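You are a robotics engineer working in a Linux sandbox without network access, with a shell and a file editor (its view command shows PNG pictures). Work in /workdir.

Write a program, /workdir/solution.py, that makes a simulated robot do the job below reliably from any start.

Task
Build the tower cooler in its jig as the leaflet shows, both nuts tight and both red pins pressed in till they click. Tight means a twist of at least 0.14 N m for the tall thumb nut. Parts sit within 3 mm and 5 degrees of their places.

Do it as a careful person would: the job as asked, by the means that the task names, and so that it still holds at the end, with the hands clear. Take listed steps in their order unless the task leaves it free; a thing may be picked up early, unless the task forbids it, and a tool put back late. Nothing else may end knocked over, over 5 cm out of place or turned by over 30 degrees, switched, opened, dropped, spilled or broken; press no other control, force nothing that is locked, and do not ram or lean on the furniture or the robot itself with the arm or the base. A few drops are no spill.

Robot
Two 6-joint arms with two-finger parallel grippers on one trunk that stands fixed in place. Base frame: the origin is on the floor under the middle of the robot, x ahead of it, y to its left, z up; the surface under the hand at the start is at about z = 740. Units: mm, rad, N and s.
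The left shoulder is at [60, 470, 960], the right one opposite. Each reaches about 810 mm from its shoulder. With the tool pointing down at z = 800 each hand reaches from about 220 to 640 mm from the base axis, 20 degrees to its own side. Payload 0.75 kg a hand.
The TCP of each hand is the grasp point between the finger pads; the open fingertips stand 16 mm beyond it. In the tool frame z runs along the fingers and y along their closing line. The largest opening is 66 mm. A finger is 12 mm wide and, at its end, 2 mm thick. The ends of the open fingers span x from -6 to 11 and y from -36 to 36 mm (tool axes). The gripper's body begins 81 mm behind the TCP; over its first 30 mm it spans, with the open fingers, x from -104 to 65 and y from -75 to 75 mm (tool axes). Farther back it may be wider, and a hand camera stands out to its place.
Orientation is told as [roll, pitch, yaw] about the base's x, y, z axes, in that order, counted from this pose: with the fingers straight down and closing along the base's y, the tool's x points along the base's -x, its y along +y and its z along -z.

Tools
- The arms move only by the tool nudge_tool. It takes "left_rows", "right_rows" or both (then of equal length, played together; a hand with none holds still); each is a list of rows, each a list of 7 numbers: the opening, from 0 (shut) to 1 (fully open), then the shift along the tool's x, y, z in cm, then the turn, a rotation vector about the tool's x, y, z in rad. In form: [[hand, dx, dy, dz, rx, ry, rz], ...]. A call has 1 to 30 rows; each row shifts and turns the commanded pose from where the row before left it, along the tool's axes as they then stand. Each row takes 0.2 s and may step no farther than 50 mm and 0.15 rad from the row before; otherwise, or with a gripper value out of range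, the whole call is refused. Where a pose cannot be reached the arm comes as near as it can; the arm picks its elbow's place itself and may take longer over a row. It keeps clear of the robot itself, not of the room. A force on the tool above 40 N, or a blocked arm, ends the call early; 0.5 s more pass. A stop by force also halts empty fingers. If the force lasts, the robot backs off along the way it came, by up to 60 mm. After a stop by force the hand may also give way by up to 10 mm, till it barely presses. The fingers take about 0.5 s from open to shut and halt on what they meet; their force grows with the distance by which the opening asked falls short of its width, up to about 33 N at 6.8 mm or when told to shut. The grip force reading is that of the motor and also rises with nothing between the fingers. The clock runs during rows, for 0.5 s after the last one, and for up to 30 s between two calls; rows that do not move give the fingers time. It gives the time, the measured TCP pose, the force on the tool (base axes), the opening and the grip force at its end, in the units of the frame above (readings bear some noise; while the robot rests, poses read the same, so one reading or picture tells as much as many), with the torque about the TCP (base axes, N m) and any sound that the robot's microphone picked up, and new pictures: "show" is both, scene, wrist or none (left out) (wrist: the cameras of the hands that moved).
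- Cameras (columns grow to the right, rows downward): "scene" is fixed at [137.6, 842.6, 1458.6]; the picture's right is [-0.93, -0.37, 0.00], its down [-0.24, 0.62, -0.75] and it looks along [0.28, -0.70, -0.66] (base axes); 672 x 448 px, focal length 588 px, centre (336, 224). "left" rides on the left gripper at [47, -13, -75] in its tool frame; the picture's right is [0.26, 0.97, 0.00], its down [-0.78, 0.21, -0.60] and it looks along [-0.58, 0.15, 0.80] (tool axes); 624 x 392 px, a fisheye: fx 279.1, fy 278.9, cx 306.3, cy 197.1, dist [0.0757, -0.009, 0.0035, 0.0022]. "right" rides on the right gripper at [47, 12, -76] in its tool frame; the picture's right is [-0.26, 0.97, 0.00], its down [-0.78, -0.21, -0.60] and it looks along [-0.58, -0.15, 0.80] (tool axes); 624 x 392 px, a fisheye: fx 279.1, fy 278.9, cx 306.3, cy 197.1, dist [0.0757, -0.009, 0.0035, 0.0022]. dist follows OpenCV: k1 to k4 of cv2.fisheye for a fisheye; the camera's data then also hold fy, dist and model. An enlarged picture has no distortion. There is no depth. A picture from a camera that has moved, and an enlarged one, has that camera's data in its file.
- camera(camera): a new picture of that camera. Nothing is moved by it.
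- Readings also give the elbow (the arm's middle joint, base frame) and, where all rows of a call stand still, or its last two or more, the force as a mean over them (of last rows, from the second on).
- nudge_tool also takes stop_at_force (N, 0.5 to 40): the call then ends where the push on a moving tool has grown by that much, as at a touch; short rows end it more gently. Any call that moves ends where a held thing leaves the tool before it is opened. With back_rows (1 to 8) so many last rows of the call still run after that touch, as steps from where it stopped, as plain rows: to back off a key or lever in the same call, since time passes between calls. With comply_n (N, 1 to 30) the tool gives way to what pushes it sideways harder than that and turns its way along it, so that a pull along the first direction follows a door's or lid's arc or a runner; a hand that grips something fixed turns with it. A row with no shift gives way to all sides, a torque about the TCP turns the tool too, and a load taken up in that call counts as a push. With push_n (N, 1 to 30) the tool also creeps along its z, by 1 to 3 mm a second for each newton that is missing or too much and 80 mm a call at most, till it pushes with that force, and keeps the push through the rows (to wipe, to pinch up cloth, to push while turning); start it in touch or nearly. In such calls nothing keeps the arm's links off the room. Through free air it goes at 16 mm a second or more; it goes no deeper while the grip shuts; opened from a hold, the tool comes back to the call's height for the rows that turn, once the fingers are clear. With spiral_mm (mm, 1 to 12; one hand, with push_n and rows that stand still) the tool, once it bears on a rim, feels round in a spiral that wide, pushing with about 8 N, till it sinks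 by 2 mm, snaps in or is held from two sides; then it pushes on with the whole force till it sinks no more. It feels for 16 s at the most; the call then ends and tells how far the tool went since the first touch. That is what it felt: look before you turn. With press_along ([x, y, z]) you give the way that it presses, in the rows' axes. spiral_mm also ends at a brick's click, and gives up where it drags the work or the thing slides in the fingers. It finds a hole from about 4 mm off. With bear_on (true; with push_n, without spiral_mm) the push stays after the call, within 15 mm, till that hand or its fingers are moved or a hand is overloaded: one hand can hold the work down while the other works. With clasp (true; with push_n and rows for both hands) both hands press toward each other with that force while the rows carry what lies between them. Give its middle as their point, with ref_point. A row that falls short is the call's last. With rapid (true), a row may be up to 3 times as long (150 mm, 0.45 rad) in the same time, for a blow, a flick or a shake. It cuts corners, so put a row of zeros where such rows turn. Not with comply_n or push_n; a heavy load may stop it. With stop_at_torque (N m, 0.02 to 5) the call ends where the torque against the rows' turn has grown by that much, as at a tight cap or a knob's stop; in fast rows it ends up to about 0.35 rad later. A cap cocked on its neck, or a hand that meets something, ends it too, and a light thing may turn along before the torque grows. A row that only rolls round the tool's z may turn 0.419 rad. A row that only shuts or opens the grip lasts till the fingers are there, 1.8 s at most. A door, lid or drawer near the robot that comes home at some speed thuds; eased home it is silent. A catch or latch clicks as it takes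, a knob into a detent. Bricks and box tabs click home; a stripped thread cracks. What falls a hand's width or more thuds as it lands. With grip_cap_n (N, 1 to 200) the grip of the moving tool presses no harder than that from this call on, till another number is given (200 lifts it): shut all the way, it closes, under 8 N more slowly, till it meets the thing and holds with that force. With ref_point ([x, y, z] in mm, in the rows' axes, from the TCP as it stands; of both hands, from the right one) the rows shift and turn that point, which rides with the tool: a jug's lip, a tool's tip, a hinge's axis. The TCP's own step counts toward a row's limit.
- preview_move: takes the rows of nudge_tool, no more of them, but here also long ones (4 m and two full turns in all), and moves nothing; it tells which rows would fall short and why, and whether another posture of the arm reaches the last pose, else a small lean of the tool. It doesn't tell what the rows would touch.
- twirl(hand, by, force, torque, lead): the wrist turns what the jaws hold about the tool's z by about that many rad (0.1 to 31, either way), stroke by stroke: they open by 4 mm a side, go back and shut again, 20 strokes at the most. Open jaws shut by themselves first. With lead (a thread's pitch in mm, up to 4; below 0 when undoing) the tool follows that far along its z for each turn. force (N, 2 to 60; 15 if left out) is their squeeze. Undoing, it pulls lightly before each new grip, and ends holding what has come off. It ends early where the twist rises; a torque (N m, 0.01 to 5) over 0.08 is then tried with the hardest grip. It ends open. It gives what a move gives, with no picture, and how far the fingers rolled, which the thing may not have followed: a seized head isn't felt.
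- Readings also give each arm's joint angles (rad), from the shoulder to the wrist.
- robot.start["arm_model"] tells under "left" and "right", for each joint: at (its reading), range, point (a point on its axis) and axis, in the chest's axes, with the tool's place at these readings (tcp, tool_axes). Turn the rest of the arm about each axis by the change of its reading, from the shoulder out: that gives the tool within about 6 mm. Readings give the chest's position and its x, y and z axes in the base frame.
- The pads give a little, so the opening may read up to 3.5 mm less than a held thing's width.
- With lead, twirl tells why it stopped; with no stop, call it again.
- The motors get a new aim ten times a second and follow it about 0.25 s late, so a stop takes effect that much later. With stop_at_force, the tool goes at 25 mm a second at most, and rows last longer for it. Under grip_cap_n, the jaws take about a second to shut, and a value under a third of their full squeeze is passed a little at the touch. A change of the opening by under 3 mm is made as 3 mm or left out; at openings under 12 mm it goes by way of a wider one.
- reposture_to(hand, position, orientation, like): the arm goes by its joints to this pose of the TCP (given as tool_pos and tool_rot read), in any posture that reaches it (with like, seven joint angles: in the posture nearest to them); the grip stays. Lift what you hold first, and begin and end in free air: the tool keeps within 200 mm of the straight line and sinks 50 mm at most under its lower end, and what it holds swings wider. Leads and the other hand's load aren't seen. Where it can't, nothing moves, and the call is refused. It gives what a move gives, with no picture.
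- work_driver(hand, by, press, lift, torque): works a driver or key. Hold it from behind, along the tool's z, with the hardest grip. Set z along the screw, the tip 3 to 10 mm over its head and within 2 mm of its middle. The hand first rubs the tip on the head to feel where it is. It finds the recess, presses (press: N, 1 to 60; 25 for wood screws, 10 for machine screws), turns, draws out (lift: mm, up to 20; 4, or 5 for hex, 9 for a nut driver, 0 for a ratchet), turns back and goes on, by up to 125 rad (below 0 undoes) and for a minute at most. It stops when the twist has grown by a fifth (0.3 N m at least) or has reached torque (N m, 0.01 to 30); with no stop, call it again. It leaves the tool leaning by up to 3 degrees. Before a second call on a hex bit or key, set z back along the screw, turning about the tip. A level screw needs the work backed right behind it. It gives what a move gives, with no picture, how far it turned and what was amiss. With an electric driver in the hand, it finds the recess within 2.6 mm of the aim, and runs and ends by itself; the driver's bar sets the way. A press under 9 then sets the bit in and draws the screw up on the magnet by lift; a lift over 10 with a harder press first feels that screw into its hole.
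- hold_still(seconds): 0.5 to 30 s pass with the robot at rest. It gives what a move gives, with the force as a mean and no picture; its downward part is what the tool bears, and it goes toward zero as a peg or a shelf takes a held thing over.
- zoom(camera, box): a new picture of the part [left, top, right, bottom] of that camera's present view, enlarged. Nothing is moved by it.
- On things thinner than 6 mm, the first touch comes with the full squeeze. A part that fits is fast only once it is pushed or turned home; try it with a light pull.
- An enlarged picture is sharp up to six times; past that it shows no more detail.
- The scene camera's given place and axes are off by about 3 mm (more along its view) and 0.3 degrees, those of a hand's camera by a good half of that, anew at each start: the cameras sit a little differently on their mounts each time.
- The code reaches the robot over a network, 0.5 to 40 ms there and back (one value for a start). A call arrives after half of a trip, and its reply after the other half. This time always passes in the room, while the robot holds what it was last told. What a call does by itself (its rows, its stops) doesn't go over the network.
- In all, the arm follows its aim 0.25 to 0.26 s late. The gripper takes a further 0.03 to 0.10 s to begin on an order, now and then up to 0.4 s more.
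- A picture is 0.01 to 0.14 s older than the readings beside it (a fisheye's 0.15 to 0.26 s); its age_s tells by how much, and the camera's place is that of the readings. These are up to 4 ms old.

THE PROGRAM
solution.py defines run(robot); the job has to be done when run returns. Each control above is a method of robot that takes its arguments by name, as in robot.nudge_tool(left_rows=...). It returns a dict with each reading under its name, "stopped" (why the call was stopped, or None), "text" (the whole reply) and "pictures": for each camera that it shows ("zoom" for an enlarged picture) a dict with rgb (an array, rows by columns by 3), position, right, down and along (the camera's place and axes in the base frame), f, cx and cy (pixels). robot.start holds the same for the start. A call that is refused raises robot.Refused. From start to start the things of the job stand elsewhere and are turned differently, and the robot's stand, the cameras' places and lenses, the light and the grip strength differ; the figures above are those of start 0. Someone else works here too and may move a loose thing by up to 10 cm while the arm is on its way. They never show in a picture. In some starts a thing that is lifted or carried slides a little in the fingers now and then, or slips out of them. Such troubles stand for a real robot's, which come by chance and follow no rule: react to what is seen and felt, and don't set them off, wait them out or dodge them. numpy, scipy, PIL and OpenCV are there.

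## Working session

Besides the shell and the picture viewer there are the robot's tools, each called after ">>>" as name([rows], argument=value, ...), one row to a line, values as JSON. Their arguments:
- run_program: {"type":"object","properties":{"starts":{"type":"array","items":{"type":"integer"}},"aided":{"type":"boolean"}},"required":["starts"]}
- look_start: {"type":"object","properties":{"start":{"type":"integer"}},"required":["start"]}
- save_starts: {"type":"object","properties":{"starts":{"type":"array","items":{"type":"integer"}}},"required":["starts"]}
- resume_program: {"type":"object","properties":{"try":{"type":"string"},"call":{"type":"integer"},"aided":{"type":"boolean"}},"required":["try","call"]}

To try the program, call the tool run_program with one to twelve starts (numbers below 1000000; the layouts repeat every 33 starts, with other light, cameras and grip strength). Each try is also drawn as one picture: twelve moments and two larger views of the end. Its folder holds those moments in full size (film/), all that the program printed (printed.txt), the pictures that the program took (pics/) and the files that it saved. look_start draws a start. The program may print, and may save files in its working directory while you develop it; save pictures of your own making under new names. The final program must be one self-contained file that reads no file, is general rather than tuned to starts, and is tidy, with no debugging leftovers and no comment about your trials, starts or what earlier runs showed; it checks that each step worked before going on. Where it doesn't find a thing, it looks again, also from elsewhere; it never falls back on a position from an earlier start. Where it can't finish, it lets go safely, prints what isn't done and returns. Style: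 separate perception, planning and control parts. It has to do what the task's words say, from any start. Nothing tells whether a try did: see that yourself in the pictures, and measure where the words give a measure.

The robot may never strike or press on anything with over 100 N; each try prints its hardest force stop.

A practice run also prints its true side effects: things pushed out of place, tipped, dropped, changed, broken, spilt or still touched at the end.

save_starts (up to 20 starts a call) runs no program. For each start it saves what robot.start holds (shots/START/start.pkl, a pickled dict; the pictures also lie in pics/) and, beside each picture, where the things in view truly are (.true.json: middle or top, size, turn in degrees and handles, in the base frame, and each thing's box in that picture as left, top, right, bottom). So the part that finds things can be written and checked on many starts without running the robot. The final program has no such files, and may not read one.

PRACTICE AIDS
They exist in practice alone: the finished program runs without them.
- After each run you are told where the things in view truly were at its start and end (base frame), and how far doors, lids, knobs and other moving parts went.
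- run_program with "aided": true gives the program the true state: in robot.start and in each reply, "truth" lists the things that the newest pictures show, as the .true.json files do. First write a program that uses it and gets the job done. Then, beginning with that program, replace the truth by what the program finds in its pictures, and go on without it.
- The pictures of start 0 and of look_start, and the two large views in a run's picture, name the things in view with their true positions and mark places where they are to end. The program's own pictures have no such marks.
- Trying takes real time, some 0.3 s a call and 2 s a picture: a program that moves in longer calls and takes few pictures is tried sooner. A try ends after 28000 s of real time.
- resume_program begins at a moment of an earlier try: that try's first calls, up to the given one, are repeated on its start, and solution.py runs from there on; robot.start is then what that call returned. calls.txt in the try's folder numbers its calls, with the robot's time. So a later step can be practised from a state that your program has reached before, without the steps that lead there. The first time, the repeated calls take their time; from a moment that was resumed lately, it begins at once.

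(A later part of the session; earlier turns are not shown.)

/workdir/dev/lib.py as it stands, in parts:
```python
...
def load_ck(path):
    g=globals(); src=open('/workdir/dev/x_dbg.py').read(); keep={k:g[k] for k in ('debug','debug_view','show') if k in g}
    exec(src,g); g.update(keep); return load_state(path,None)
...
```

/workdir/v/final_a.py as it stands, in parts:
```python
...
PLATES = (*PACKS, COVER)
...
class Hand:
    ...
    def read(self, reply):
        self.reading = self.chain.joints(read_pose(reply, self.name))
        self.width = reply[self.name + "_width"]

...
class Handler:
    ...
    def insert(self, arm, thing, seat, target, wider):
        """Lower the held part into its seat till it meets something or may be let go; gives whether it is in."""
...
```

View /workdir/v/m.png

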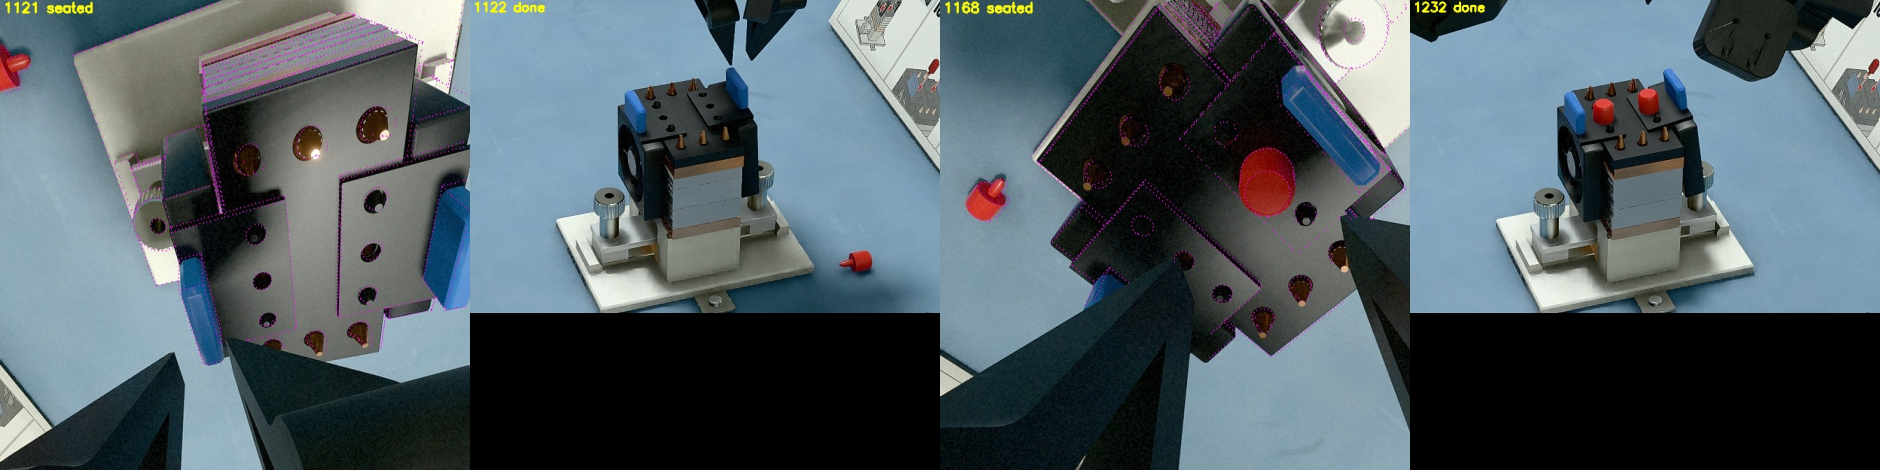

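```bash
cd /workdir
python3 - <<'E'
import glob,re,numpy as np
np.set_printoptions(precision=1,suppress=True,linewidth=200)
R=[]
for f in sorted(glob.glob('runs/03[01]_start*/log.txt')):
    t=open(f).read()
    if 'CHECKPOINT 15' not in t: continue
    t=t[t.index('CHECKPOINT 15'):]
    for m in re.finditer(r'seated fit (\S+) (\d+) \[(.*?)\]',t):
        if int(m[2])>200:
            v=np.array(m[3].split(),float); R.append(v)
            if v[2]>0.3 or v[4]<-0.8: print(f[5:16],m[1],m[2],v)
R=np.array(R); print(len(R)); print(np.percentile(R,[5,25,50,75,95],axis=0))
E
sed -n '36,45p;48,58p' runs/031_start41/log.txt | cut -c1-130
cat dev/t18.py | head -12
```

```text
030_start15 0.7 500 [ 4.6 -0.   3.9  0.2 -4.7 -0.2]
030_start15 0.72 500 [ 4.1  0.3  2.6  0.2 -3.9  0.3]
030_start15 0.83 500 [-0.6 -0.   1.6 -0.2  0.2 -0.2]
031_start38 0.56 500 [-0.3  0.2  1.7  0.2 -0.3  0.2]
031_start43 0.67 500 [ 0.   1.   8.9 -1.3  0.5 -0.1]
031_start44 0.49 500 [ 2.8 -1.3  2.  -0.5 -3.3 -1. ]
031_start44 0.62 500 [ 2.8 -1.4  1.5 -0.3 -2.4 -0.8]
031_start8/ 0.56 500 [ 1.8  0.7  1.7 -0.4 -1.6  0.3]
031_start8/ 0.48 443 [ 0.2 -0.1  1.8 -0.5 -0.4  0.2]
108
[[-1.6 -1.3 -2.1 -0.4 -0.7 -0.5]
 [-0.8 -0.4 -1.6 -0.1  0.4 -0.2]
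 [-0.4  0.1 -1.1  0.   0.9  0. ]
 [ 0.   0.5 -0.7  0.2  1.5  0.2]
 [ 0.7  1.   1.7  0.4  2.1  0.4]]
[38 58] DRAG copper pack [ 682.18 -122.8   744.21] right [-75.  129.9   0. ] 40.00000000000001
[40 75] pick fit copper pack 0.88 245 [-0.2  1.4 -0.  -0.  -0.  -0. ]
[41 76]   eased [-0.18 -1.78 -1.26] 1.1
[42 77]   eased [-0.41 -1.66 -1.67] 0.8
[43 78]   eased [-0.03 -0.63  0.74] 1.7
[44 78]   eased [-0.06  0.08  0.62] 1.5
[45 79]   eased [-0.77  0.17 -1.81] 2.1
[46 80]   eased [-0.18  0.69 -0.  ] 2.1
[47 81]   eased [0.21 0.99 2.7 ] 4.2
[49 88] wiped [-57.22 114.79  -4.51] [ 0.1 -0.1  1. ]
[56 97] DRAG copper pack [ 681.95 -122.    744.19] right [-75.  129.9   0. ] 40.00000000000001
[58 113] pick fit copper pack 0.9 281 [-0.1 -0.1 -0.   0.   0.   0.1]
[59 114]   eased [-1.68 -0.41 -2.12] 0.4
[60 115]   eased [-1.11 -0.2  -0.92] 2.4
[61 116]   eased [-0.82 -0.88  0.08] 1.4
[62 116]   eased [-0.44  0.62 -0.03] 1.3
[63 117]   eased [-1.14  0.82 -0.44] 2.7
[64 118]   eased [-0.96  1.12 -0.05] 2.5
[65 118]   eased [0.33 1.62 2.76] 4.1
[66 122] EXTRA nudge_tool {'stopped in row 17 (right hand)': 'the force on the tool passed its limit at 40 N (the readings are fro
[66 122] STOPPED nudge_tool stopped in row 17 (right hand): the force on the tool passed its limit at 40 N (the readings are from 
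"""t18.py run:start:ck ... : dry run of make_way and of all fetches, with ideal moves"""
import sys
exec(open('/workdir/dev/lib.py').read())
class H:
    def __init__(s,job): s.job=job; s.w=job.world; s.log=[]
    def pick(s,arm,thing,grip): s.p=thing.middle()
    def lay_down(s,arm,thing,poses):
        W=poses[0]; rack=s.w.all(RACK)[0]; s.log.append('r')
        s.w.put(thing,*((inv(rack.T)@W,PIPE_IN_SLOT,rack) if thing.kind is PIPE and W[2,2]>.9 else (W,on_table(W,1,1))))
    def drag(s,thing,hand,T,pull):
        s.log.append('g(%s %d,%d by %d,%d)'%(thing.kind.name[:3],*thing.middle()[:2],*pull[:2])); W=shift(*pull*.9)@thing.T; s.w.put(thing,W,on_table(W,1,1))
def dry(job,first=True):
```

```bash
cd /workdir/dev; cat > /tmp/tint.py <<'E'
import sys; sys.path.insert(0,'/workdir/dev')
from t18 import *
import glob
D={}
for f in sorted(glob.glob('/workdir/runs/03[01]_start*/ck_15.pkl')):
    if '031_start8/' in f: continue
    job=load_ck(f)
    for s,t in job.tower.parts.items():
        if t.kind in PLATES and t.tints: D.setdefault(t.kind.name,[]).append((f[14:25],np.array(t.tints)))
np.set_printoptions(precision=2,suppress=True,linewidth=200)
for k,L in D.items():
    A=np.concatenate([a for _,a in L]); print(k,len(L),len(A),'light',np.percentile(A[:,0],[0,2,10,50,90,98,100]),'warm',np.percentile(A[:,1],[0,2,10,50,90,98,100]))
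    print('   max warm',np.percentile([a[:,1].max() for _,a in L],[0,2,10,50,90,98,100]),'p75',np.percentile([np.percentile(a[:,1],75) for _,a in L],[0,2,10,50,90,98,100]))
    print('   mean light',np.percentile([np.clip(a[:,0],-1,0).mean() for _,a in L],[0,2,10,50,90,98,100]))
E
python3 /tmp/tint.py
```

```text
copper pack 38 145 light [-0.69 -0.6  -0.46 -0.01  0.45  0.64  0.72] warm [-0.04  0.04  0.18  0.7   1.15  1.34  1.52]
   max warm [0.59 0.67 0.78 1.05 1.33 1.47 1.52] p75 [0.57 0.57 0.66 0.9  1.13 1.33 1.34]
   mean light [-0.32 -0.29 -0.24 -0.15 -0.04  0.    0.  ]
aluminium pack 95 435 light [-0.7  -0.21 -0.01  0.24  0.47  0.59  0.82] warm [-0.15 -0.13 -0.11 -0.06 -0.01  0.01  0.07]
   max warm [-0.12 -0.11 -0.09 -0.04  0.    0.03  0.07] p75 [-0.12 -0.12 -0.1  -0.05 -0.01  0.02  0.04]
   mean light [-0.13 -0.09 -0.04  0.    0.    0.    0.  ]
cover 19 82 light [-1.92 -1.86 -1.42 -1.11 -0.57 -0.25 -0.18] warm [-0.35 -0.2  -0.13 -0.01  0.18  0.29  0.34]
   max warm [-0.16 -0.15 -0.11  0.11  0.27  0.34  0.34] p75 [-0.17 -0.15 -0.11  0.03  0.18  0.2   0.2 ]
   mean light [-1.   -0.99 -0.97 -0.9  -0.72 -0.71 -0.71]
```

```bash
cd /workdir; grep -n "MOVE thumb\|TROUBLE\|examined\|DRAG\|wiped\|gone\|pick fit thumb\|gripped" runs/031_start41/log.txt | tail -12 | cut -c1-200;  grep -h "DRAG\|wiped" runs/030_start*/log.txt runs/031_start{3,4}[0,2-9]/log.txt runs/031_start51/log.txt | cut -c1-110 | head -30
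```

```text
442:[462 781] pick fit thumb nut 0.54 403 [ 0.  -0.1 -0.4 -2.3 -0.  -0. ]
450:[471 789] gripped 20.9 32.6 [ 0.4 -1.1  0.7  0.1  0.2  0.3]
456:[480 800] MOVE thumb nut [333.55  33.6  751.  ] right direct 5.0 lean 45.0 45.0
459:[482 803] pick fit thumb nut 0.5 389 [-0.  -0.1  0.  -0.   0.  -0. ]
464:[488 809] gripped 20.5 32.8 [-0.1  0.6 -0.1 -0.3 -0.1  0. ]
491:[507 833] pick fit thumb nut 0.45 269 [-0.3  0.1  0.4 -0.4 -1.1  0.3]
569:[584 978] MOVE thumb nut [439.4  247.56 751.  ] left direct 7.1 lean 30.0 60.0
572:[587 988] pick fit thumb nut 0.34 386 [0. 0. 0. 0. 0. 0.]
573:[587 988] TROUBLE Misplaced('the thumb nut is not where it was') 
574:[597 1006] examined [439.4  247.56 752.25] [(thumb nut, np.float64(0.17), array([486.56, 275.19, 758.92]), array([ 0.55, -0.83, -0.08]))]
575:[604 1029] examined [347.01 -32.1  752.22] [(thumb nut, np.float64(0.15), array([358.31, -65.63, 761.1 ]), array([-0.97,  0.26,  0.03]))]
576:[621 1080] examined [ 829.28 -336.63  873.23] [(thumb nut, np.float64(0.69), array([ 971.79, -351.04,  750.  ]), array([-0.49,  0.85,  0.19]))]
[740 1015] DRAG aluminium pack [714.88 315.65 744.21] left [-70.   0.   0.] 27.999999999999996
[750 1031] wiped [-53.04  -1.62  -0.11] [-5.3  1.5  4.1]
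[750 979] DRAG aluminium pack [617.34 -99.27 744.22] right [-42.43 -42.43   0.  ] 27.999999999999996
[763 1000] wiped [-29.61 -33.58   0.4 ] [-1.7 -1.2  1.3]
[346 462] DRAG thumb nut [ 540.25 -222.22  756.3 ] right [19.32 -5.18  0.  ] 0.0
[356 490] wiped [21.44  2.89  0.29] [-4.8 -3.4  1.7]
[772 1021] DRAG cover [690.82 270.24 748.  ] left [-48.3   12.94   0.  ] 24.000000000000004
[782 1036] wiped [-33.02   9.82   0.51] [-5.1  1.7  2. ]
[769 1077] DRAG aluminium pack [555.21  36.03 744.22] left [ 0. 20.  0.] 24.000000000000004
[780 1109] wiped [ 4.09 10.65  0.31] [-6.   4.2  2.4]
[791 1090] DRAG fan [ 754.39 -403.69  780.71] right [-48.3  -12.94   0.  ] 36.0
[802 1104] wiped [-46.39 -11.26 -32.25] [-6.1 -1.6  1.1]
[603 875] DRAG copper pack [618.85  72.94 744.17] left [-34.64  20.     0.  ] 27.999999999999996
[614 889] wiped [-21.79  12.14   0.07] [-6.   3.2  1.8]
[37 59] DRAG aluminium pack [577.87  56.45 744.21] left [-30.   0.   0.] 24.000000000000004
[47 93] wiped [-16.7   -4.56   0.41] [-5.8  5.3  1.4]
[54 104] DRAG aluminium pack [559.97  53.28 744.22] left [-17.32  10.     0.  ] 24.000000000000004
[65 134] wiped [-8.28  5.73  0.08] [-5.4  4.1  2.4]
```

```bash
cd /workdir; ls; wc -l src/*.py; cat src/b_parts.py
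```

```text
dev
pics
resume.txt
runs
shots
solution.py
src
src_030
start0
v
   250 src/a_geometry.py
   266 src/b_parts.py
    76 src/c_kinematics.py
   173 src/d_edges.py
   239 src/e_world.py
   362 src/e_x_find.py
   166 src/e_xx_fallen.py
   103 src/e_y_tower.py
   460 src/f_plan.py
   203 src/g_arm.py
   209 src/h_scout.py
   280 src/i_handle.py
   120 src/j_fasten.py
   171 src/k_job.py
  3078 total


# =====================================================================================
# The things of the job: their shapes, where they can be gripped and where they belong
# =====================================================================================

def twice(half):
    return Shape().add(half, pose()).add(half, pose(rot_z(np.pi)))


def comb(shape, slots, half_slot, half_length, y, z, bevel=(0.0, 0.0)):
    """Teeth along x, with slots between them whose mouths are bevelled."""
    sides = [-half_length, *(x + s * half_slot for x in slots for s in (-1, 1)), half_length]
    for a, b in zip(sides[::2], sides[1::2]):
        left = [(a + bevel[0], z[1]), (a, z[1] - bevel[1])] if a > -half_length and bevel[0] else [(a, z[1])]
        right = [(b, z[1] - bevel[1]), (b - bevel[0], z[1])] if b < half_length and bevel[0] else [(b, z[1])]
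        shape.prism([(a, z[0]), (b, z[0]), *right, *left], 1, *y)
    return shape


PIPE_PLACES = (-16.0, 0.0, 16.0)
RACK_PLACES = (-37.0, 0.0, 37.0)
LEG, STUD, PEG, PIPE_LENGTH = 32.0, 56.0, 17.0, 109.0
PACK_HEIGHT, JIG_FLOOR, JIG_TOP = 8.65, 6.3, 46.7


def jig_shape():
    half = Shape().prism([(66.2, JIG_FLOOR), (76.1, JIG_FLOOR), (76.1, 15.5), (69, 15.5), (66.2, 8)], 1, -16, 16)
    half.prism([(35.5, JIG_FLOOR), (42.1, JIG_FLOOR), (42.1, JIG_TOP), (37.1, JIG_TOP), (35.5, 42.3)], 0, -27, 27)
    comb(half, PIPE_PLACES, 3.25, 27, (20.5, 35.5), (JIG_FLOOR, JIG_TOP), (1.7, 2.9))
    return twice(half.box(11.6, (55, 76.7), (0, 2), open_below=True)).box(80, 55.1, (1.2, JIG_FLOOR - 0.1))


def rack_shape():
    half = comb(Shape().box(46.8, (35.6, 42), (4, 35.7)), RACK_PLACES, 4.0, 46.8, (20.5, 35.6), (4, 35.7))
    return twice(half.box(11.6, (45, 66.7), (0, 1.3), open_below=True)).box(49.8, 45, (0, 4))


def block_shape():
    half = Shape().box(11.6, (38.8, 60.5), (0, 1.3), open_below=True).ring((0, 21.4, 15.5), 3.0)
    return twice(half).box(12.5, 38.8, (0, 15.5))


def leaflet_shape():
    """The origin is the middle of the board's foot; it leans back along x."""
    board = Shape().box((0, 3), 215, (0, 380))
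    return Shape().add(board, pose(rot_y(rad(28.5)))).box((0, 200), 215, (0, 3), drawn=False)


def base_shape():
    half = Shape().box((25.3, 66), 11.6, (0, 3.5)).rod((STUD, 0, 3.5), (STUD, 0, 30), 2.75).ring((STUD, 0, 31), 2.1)
    for y in (20, -20):
        half.line((0, y, 0), (25.3, y, 0), (25.3, y, 9.2))
    block = twice(half).box(25.3, 20, (0, 9.2), drawn=False)
    return comb(block, PIPE_PLACES, 3.1, 25.3, (-20, 20), (9.2, 14.2), (1.0, 2.8))


def pipe_shape():
    bend = [(0, LEG - 11.2 * (1 - np.sin(a)), 14.2 - 11.2 * np.cos(a)) for a in np.linspace(0, np.pi / 2, 4)]
    half, path = Shape(), [(0, 0, 3), *bend, (0, LEG, 101.2)]
    for a, b in zip(path, path[1:]):
        half.rod(a, b, 2.85)
    return twice(half.rod(path[-1], (0, LEG, PIPE_LENGTH), 2.85, 0.8))


def bridge_shape():
    half = Shape().box((46, 66), 11.9, (0, 10.6)).ring((STUD, 0, 15.5), 3.55)
    return twice(half).box(66, 14.8, (10.6, 15.5)).box(20.9, 14, (15.5, 35.7))


def nut_shape():
    shape = Shape().rod((0, 0, 0), (0, 0, 20), 7).rod((0, 0, 20.5), (0, 0, 32.6), 11)
    for z, radius in ((0, 7), (0, 3.2), (20.5, 11), (32.6, 11), (33, 3.2)):
        shape.ring((0, 0, z), radius)
    return shape


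def plate_shape(height, hole):
    shape = Shape().box(25, 45, (0, height))
    for x, y in itertools.product(PIPE_PLACES, (-LEG, LEG)):
        shape.ring((x, y, height), hole)
    return shape


def cover_shape():
    half = Shape().ring((PEG, 0, 8), 2.85)
    for y in (-15, 15):
        half.rod((PEG, y, 8), (PEG, y, 13), 2.45).rod((PEG, y, 13), (PEG, y, 16), 2.45, 1.0)
    return plate_shape(8.0, 3.55).add(twice(half), pose())


def fan_shape():
    """The lip points along -x."""
    shape = Shape().box(7.4, 30, (0, 60.3)).box((-25.9, 7.4), 22.3, (60.6, 63.7)).box((0.5, 7.4), 14, (63.7, 81.5))
    for y in (-15.1, 0, 15.1):
        shape.ring((-16.5, y, 63.7), 2.9)
    return shape.ring((-7.4, 0, 30), 28.2, (1, 0, 0), 32).ring((7.4, 0, 30), 28.2, (1, 0, 0), 32)


def pin_shape():
    shape = Shape().rod((0, 0, 0), (0, 0, 2.7), 0.9, 2.35).rod((0, 0, 2.7), (0, 0, 9.5), 2.35)
    shape.rod((0, 0, 9.5), (0, 0, 20.7), 7.05).rod((0, 0, 20.7), (0, 0, 22.7), 7.05, 5.55)
    return shape.ring((0, 0, 9.5), 7.05).ring((0, 0, 22.7), 5.55)


FINGER_TIP, FULL_OPENING, POKING_OPENING = 16.0, 66.0, 4.0
CAMERA_PLACES = ((47.0, 12.5, -75.5), (47.0, -12.5, -75.5))


def finger_shape():
    """The finger on the tool's +y side, shut: solids between cross sections (z, x limits, y limits)."""
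    sections = [(FINGER_TIP, (-5.3, 5.3), (0, 2)), (-30, (-20, 17.5), (3.3, 22.3)), (-45, (-25, 28), (4.5, 24.7)),
                (-58, (-26, 25), (5.5, 25.3)), (-58.1, (-20, 20), (6, 25.3)), (-72, (-20, 20), (6.5, 25.3))]
    corners = [[(x, y, z) for x in xs for y in ys] for z, xs, ys in sections]
    return Shape().hull(corners[0] + corners[1]).hull(sum(corners[1:4], [])).hull(corners[4] + corners[5])


def palm_shape():
    """The rest of the gripper: rail, camera, bracket and wrist."""
    shape = Shape().box(20, 75, (-96, -73)).box((-27, 33), 75, (-102, -96)).box((20, 42), 18, (-92, -80))
    shape.box((41, 66), 24, (-93, -70)).box((-106, 0), 24, (-150, -98))
    return shape.rod((0, 0, -100), (0, 0, -135), 30).rod((0, 0, -135), (0, 0, -235), 42)


FINGERS = [finger_shape().done(), Shape().add(finger_shape(), np.diag([1.0, -1, 1, 1])).done()]
PALM = palm_shape().done()
FOREARM = Shape().rod((0, 0, 0), (0, 0, 300), 40).done()


def fingers_at(opening):
    return [(finger, shift(y=side * opening / 2)) for finger, side in zip(FINGERS, (1, -1))]


class Grip:
    """The tool's pose in a part's axes, the width between the pads, and how little it is liked."""

    def __init__(self, T, width, cost):
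        self.T, self.width, self.cost = T, width, cost


def grips(spot, closing, width, leans, bite=0.0, cost=0.0, down=(0, 0, -1.0)):
    """Grips that lean by these degrees about the closing line.

    The fingertips end `bite` beyond the spot; without one, their lower corners are level with it."""
    found, closing, down = [], np.array(closing, float), np.array(down, float)
    for lean in rad(np.array(leans, float)):
        z = rot_vec(closing * lean) @ down
        tip = spot + (bite * z if bite else -5.5 * abs(np.sin(lean)) * down)
        for y in (closing, -closing):
            found.append(Grip(pose(np.c_[np.cross(y, z), y, z], tip - FINGER_TIP * z), width, cost))
    return found


class Kind:
    """A sort of thing.

    `turns` counts the turns about z that leave the shape as it was; `rests` are its poses on a table,
    the usual one first."""

    def __init__(self, name, shape, count=1, turns=2, rests=(pose(),), holds=(), pitch=3.5):
        self.name, self.shape, self.count = name, shape.done(pitch), count
        self.rests = [shift(z=-carry(rest, self.shape.corners)[:, 2].min()) @ rest for rest in rests]
        self.twins = np.array([pose(rot_z(2 * np.pi * k / turns)) for k in range(turns)])
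        self.round = turns > 2
        self.foot = self.shape.cloud[self.shape.cloud[:, 2] < 12][::3]
        self.grips = [Grip(grip.T, grip.width, grip.cost + self.blindness(grip)) for grip in holds]

    def blindness(self, grip):
        """How badly the hand's camera sees the held part: its foot hidden by the fingers, or a round one end on."""
        hidden = [np.any([finger.hides(carry(inv(U), eye), carry(inv(grip.T @ U), self.foot), 1.0)
                          for finger, U in fingers_at(grip.width)], axis=0) for eye in CAMERA_PLACES]
        aside = np.arccos(abs(unit(carry(grip.T, CAMERA_PLACES[0]) - self.shape.middle)[2]))
        return 8 * np.mean(hidden) ** 2 + 12 * self.round * np.exp(-(aside / rad(32)) ** 2)

    def nearest_rest(self, W):
        """The way to rest on a table that is nearest to the pose W."""
        return max((rest @ twin for rest in self.rests for twin in self.twins), key=lambda rest: rest[2, :3] @ W[2, :3])

    def __repr__(self):
        return self.name


UPRIGHT, LYING, ON_SIDE, OVERTURNED = pose(), pose(rot_y(rad(90))), pose(rot_x(rad(90))), pose(rot_x(np.pi))
X_LINE, Y_LINE, Z_LINE = np.eye(3)
LEANS = (0, -7, 7, -14, 14, -21, 21, -28, 28, -35, 35, -42, 42)
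SIDE_LEANS = np.array([50, 62, 76, 90, 105, 120])
PLATE_GRIPS = [g for y in (0, -12, 12) for g in grips((0, y, 1.2), X_LINE, 50, LEANS, cost=abs(y) / 8)]
PLATE_GRIPS += [g for y, z in ((0, 4.2), (-14, 4.2), (14, 4.2), (-26, 2), (26, 2))
                for g in grips((0, y, z), X_LINE, 50, LEANS, cost=5 + abs(y) / 8)]

NUT_HEAD, FAN_HOLE = 22.0, shift(-16.5, 0, 60.6)

JIG = Kind("jig", jig_shape())
RACK = Kind("pipe rack", rack_shape())
BLOCK = Kind("pin block", block_shape())
LEAFLET = Kind("leaflet", leaflet_shape(), turns=1, pitch=12)
BASE = Kind("base", base_shape(), rests=(UPRIGHT, ON_SIDE), holds=[
    *(g for y in (0, -6, 6, -11, 11) for g in grips((0, y, 5.5), X_LINE, 50.6, LEANS, cost=abs(y) / 8)),
    *grips((0, 0, 2), Y_LINE, 40, LEANS, cost=1),
    *(g for side in (1, -1) for g in grips((0, -14 * side, 11), X_LINE, 50.6, side * SIDE_LEANS, 2, 3))])
PIPE = Kind("heat pipe", pipe_shape(), 3, rests=(LYING,), holds=(
    grips((0, LEG, 86), Y_LINE, 6, (*LEANS, -49, 49), bite=6)
    + [g for z in (85, 70) for g in grips((0, LEG, z), Y_LINE, 6, (-60, -52, -45, 45, 52, 60), 0.3, 4.0)]
    + [g for z in (35, 80) for side in (1, -1) for g in grips((0, LEG, z), Y_LINE, 6, side * SIDE_LEANS[1:], 1.2, 4.0)]
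    + [g for side in (1, -1) for g in grips((0, 0, 3), Z_LINE, 6, LEANS[::2], 1.2, 4.0, side * X_LINE)]))
BRIDGE = Kind("bridge", bridge_shape(), rests=(UPRIGHT, ON_SIDE, OVERTURNED), holds=[
    *(g for z in (22, 27) for g in grips((0, 0, z), X_LINE, 42, LEANS, cost=(z - 22) / 8)),
    *(g for side in (1, -1) for g in grips((0, 0, 28.5), X_LINE, 42, side * SIDE_LEANS[:4], 4, 2)),
    *grips((0, 0, 22), Y_LINE, 28, LEANS, cost=1), *grips((STUD, 0, 4), X_LINE, 20, range(120, 241, 15), 2, 5)])
NUT = Kind("thumb nut", nut_shape(), 2, 24, (LYING, UPRIGHT, OVERTURNED, pose(rot_y(rad(79)))), holds=(
    grips((0, 0, 26.5), Y_LINE, NUT_HEAD, range(0, 136, 5), bite=5)
    + grips((0, 0, 30), Y_LINE, NUT_HEAD, range(10, 35, 3), 3.5, 1.0)
    + grips((0, 0, 16.5), Z_LINE, 33, [0], 4, 1.0, X_LINE) + grips((0, 0, 9), Y_LINE, 14, (75, 90, 105), 4, 3.0)))
COPPER_PACK = Kind("copper pack", plate_shape(8.4, 3.35), 2, holds=PLATE_GRIPS)
ALUMINIUM_PACK = Kind("aluminium pack", plate_shape(8.4, 3.35), 5, holds=PLATE_GRIPS)
COVER = Kind("cover", cover_shape(), holds=PLATE_GRIPS)
FAN = Kind("fan", fan_shape(), 2, 1, (UPRIGHT, LYING, pose(rot_y(rad(-73))), ON_SIDE, inv(ON_SIDE)), (
    grips((4, 0, 66.5), X_LINE, 7, LEANS) + grips((4, 0, 68.5), Y_LINE, 28, LEANS, cost=1)
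    + grips((4, 0, 73), Y_LINE, 28, (-60, -50, 50, 60), 0.3, 3) + grips((4, 0, 75), Y_LINE, 28, (73, 85), 3, 3)
    + [g for side in (1, -1) for g in grips((4, -6 * side, 74), X_LINE, 7, side * SIDE_LEANS[:2], 3, 3)]
    + [g for side in (1, -1) for g in grips((0, -24 * side, 30), X_LINE, 15, side * SIDE_LEANS[2:], 4, 3)]
    + grips((-18, 0, 62.1), Z_LINE, 3.2, LEANS[:9], 3, 4, X_LINE)
    + grips((0, 0, 30), Y_LINE, 60, (*-SIDE_LEANS, *SIDE_LEANS[:3]), 3, 6)))
PIN = Kind("red pin", pin_shape(), 2, 24, (LYING, OVERTURNED), pitch=2.5,
           holds=grips((0, 0, 16), Y_LINE, 14, range(0, 136, 5), bite=2.5))
FIXTURES = (JIG, RACK, BLOCK, LEAFLET)
PACKS = (COPPER_PACK, ALUMINIUM_PACK)
PLATES = (*PACKS, COVER)
PARTS = (BASE, PIPE, BRIDGE, NUT, *PLATES, FAN, PIN)


class Seat:
    """Where a part is brought to in the jig (T), and where it ends (home).

    It first meets its `guide` `entry` above T, and may be let go `short` above T, to slide down. A nut
    or pin then has `travel` to go. A fan comes from `aside`, with its foot tilted away from the fins."""

    def __init__(self, kind, guide, x, z, entry, short=0.0, travel=0.0, yaw=0.0, aside=0.0):
        self.kind, self.guide, self.entry = kind, guide, entry
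        self.short, self.travel, self.aside = short, travel, aside
        self.home = pose(rot_z(yaw), (x, 0, z))
        self.T = shift(z=travel) @ self.home
        if kind is FAN:
            self.T = self.home @ FAN_HOLE @ pose(rot_y(rad(-3))) @ inv(FAN_HOLE)
        self.mouth = (self.T @ FAN_HOLE if kind is FAN else self.T)[:3, 3] + entry * UP

    def covers(self, other):
        """Whether this part locks the other one, which till then only stands or hangs in its place."""
        same_side = self.home[0, 3] * other.home[0, 3] > 0
        return self.kind is BRIDGE and other.kind is PIPE or self.kind is PIN and other.kind is FAN and same_side


def leaflet_steps():
    """The seats in the leaflet's order."""
    base, pipes, bridge, packs = 7.4, 16.6, 12.0, 47.5
    tips, cover = pipes + PIPE_LENGTH, packs + 7 * PACK_HEIGHT
    plates = [COPPER_PACK] * 2 + [ALUMINIUM_PACK] * 5 + [COVER]
    return [Seat(BASE, None, 0, base, JIG_TOP - base, 6),
            *(Seat(PIPE, None, x, pipes, JIG_TOP - pipes, 6) for x in PIPE_PLACES[::-1]),
            Seat(BRIDGE, BASE, 0, bridge, 26.5, 14),
            *(Seat(NUT, BASE, x, bridge + 15, 5.5, travel=6.3) for x in (-STUD, STUD)),
            *(Seat(kind, PIPE, 0, z, tips - z, min(20, cover - z))
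              for kind, z in zip(plates, packs + PACK_HEIGHT * np.arange(8))),
            *(Seat(FAN, COVER, side * (PEG - FAN_HOLE[0, 3]), cover + 8 - FAN_HOLE[2, 3], 8, yaw=yaw, aside=side * 5)
              for side, yaw in ((1, 0), (-1, np.pi))),
            *(Seat(PIN, COVER, side * PEG, cover + 1.6, 6.5, travel=3) for side in (1, -1))]
```

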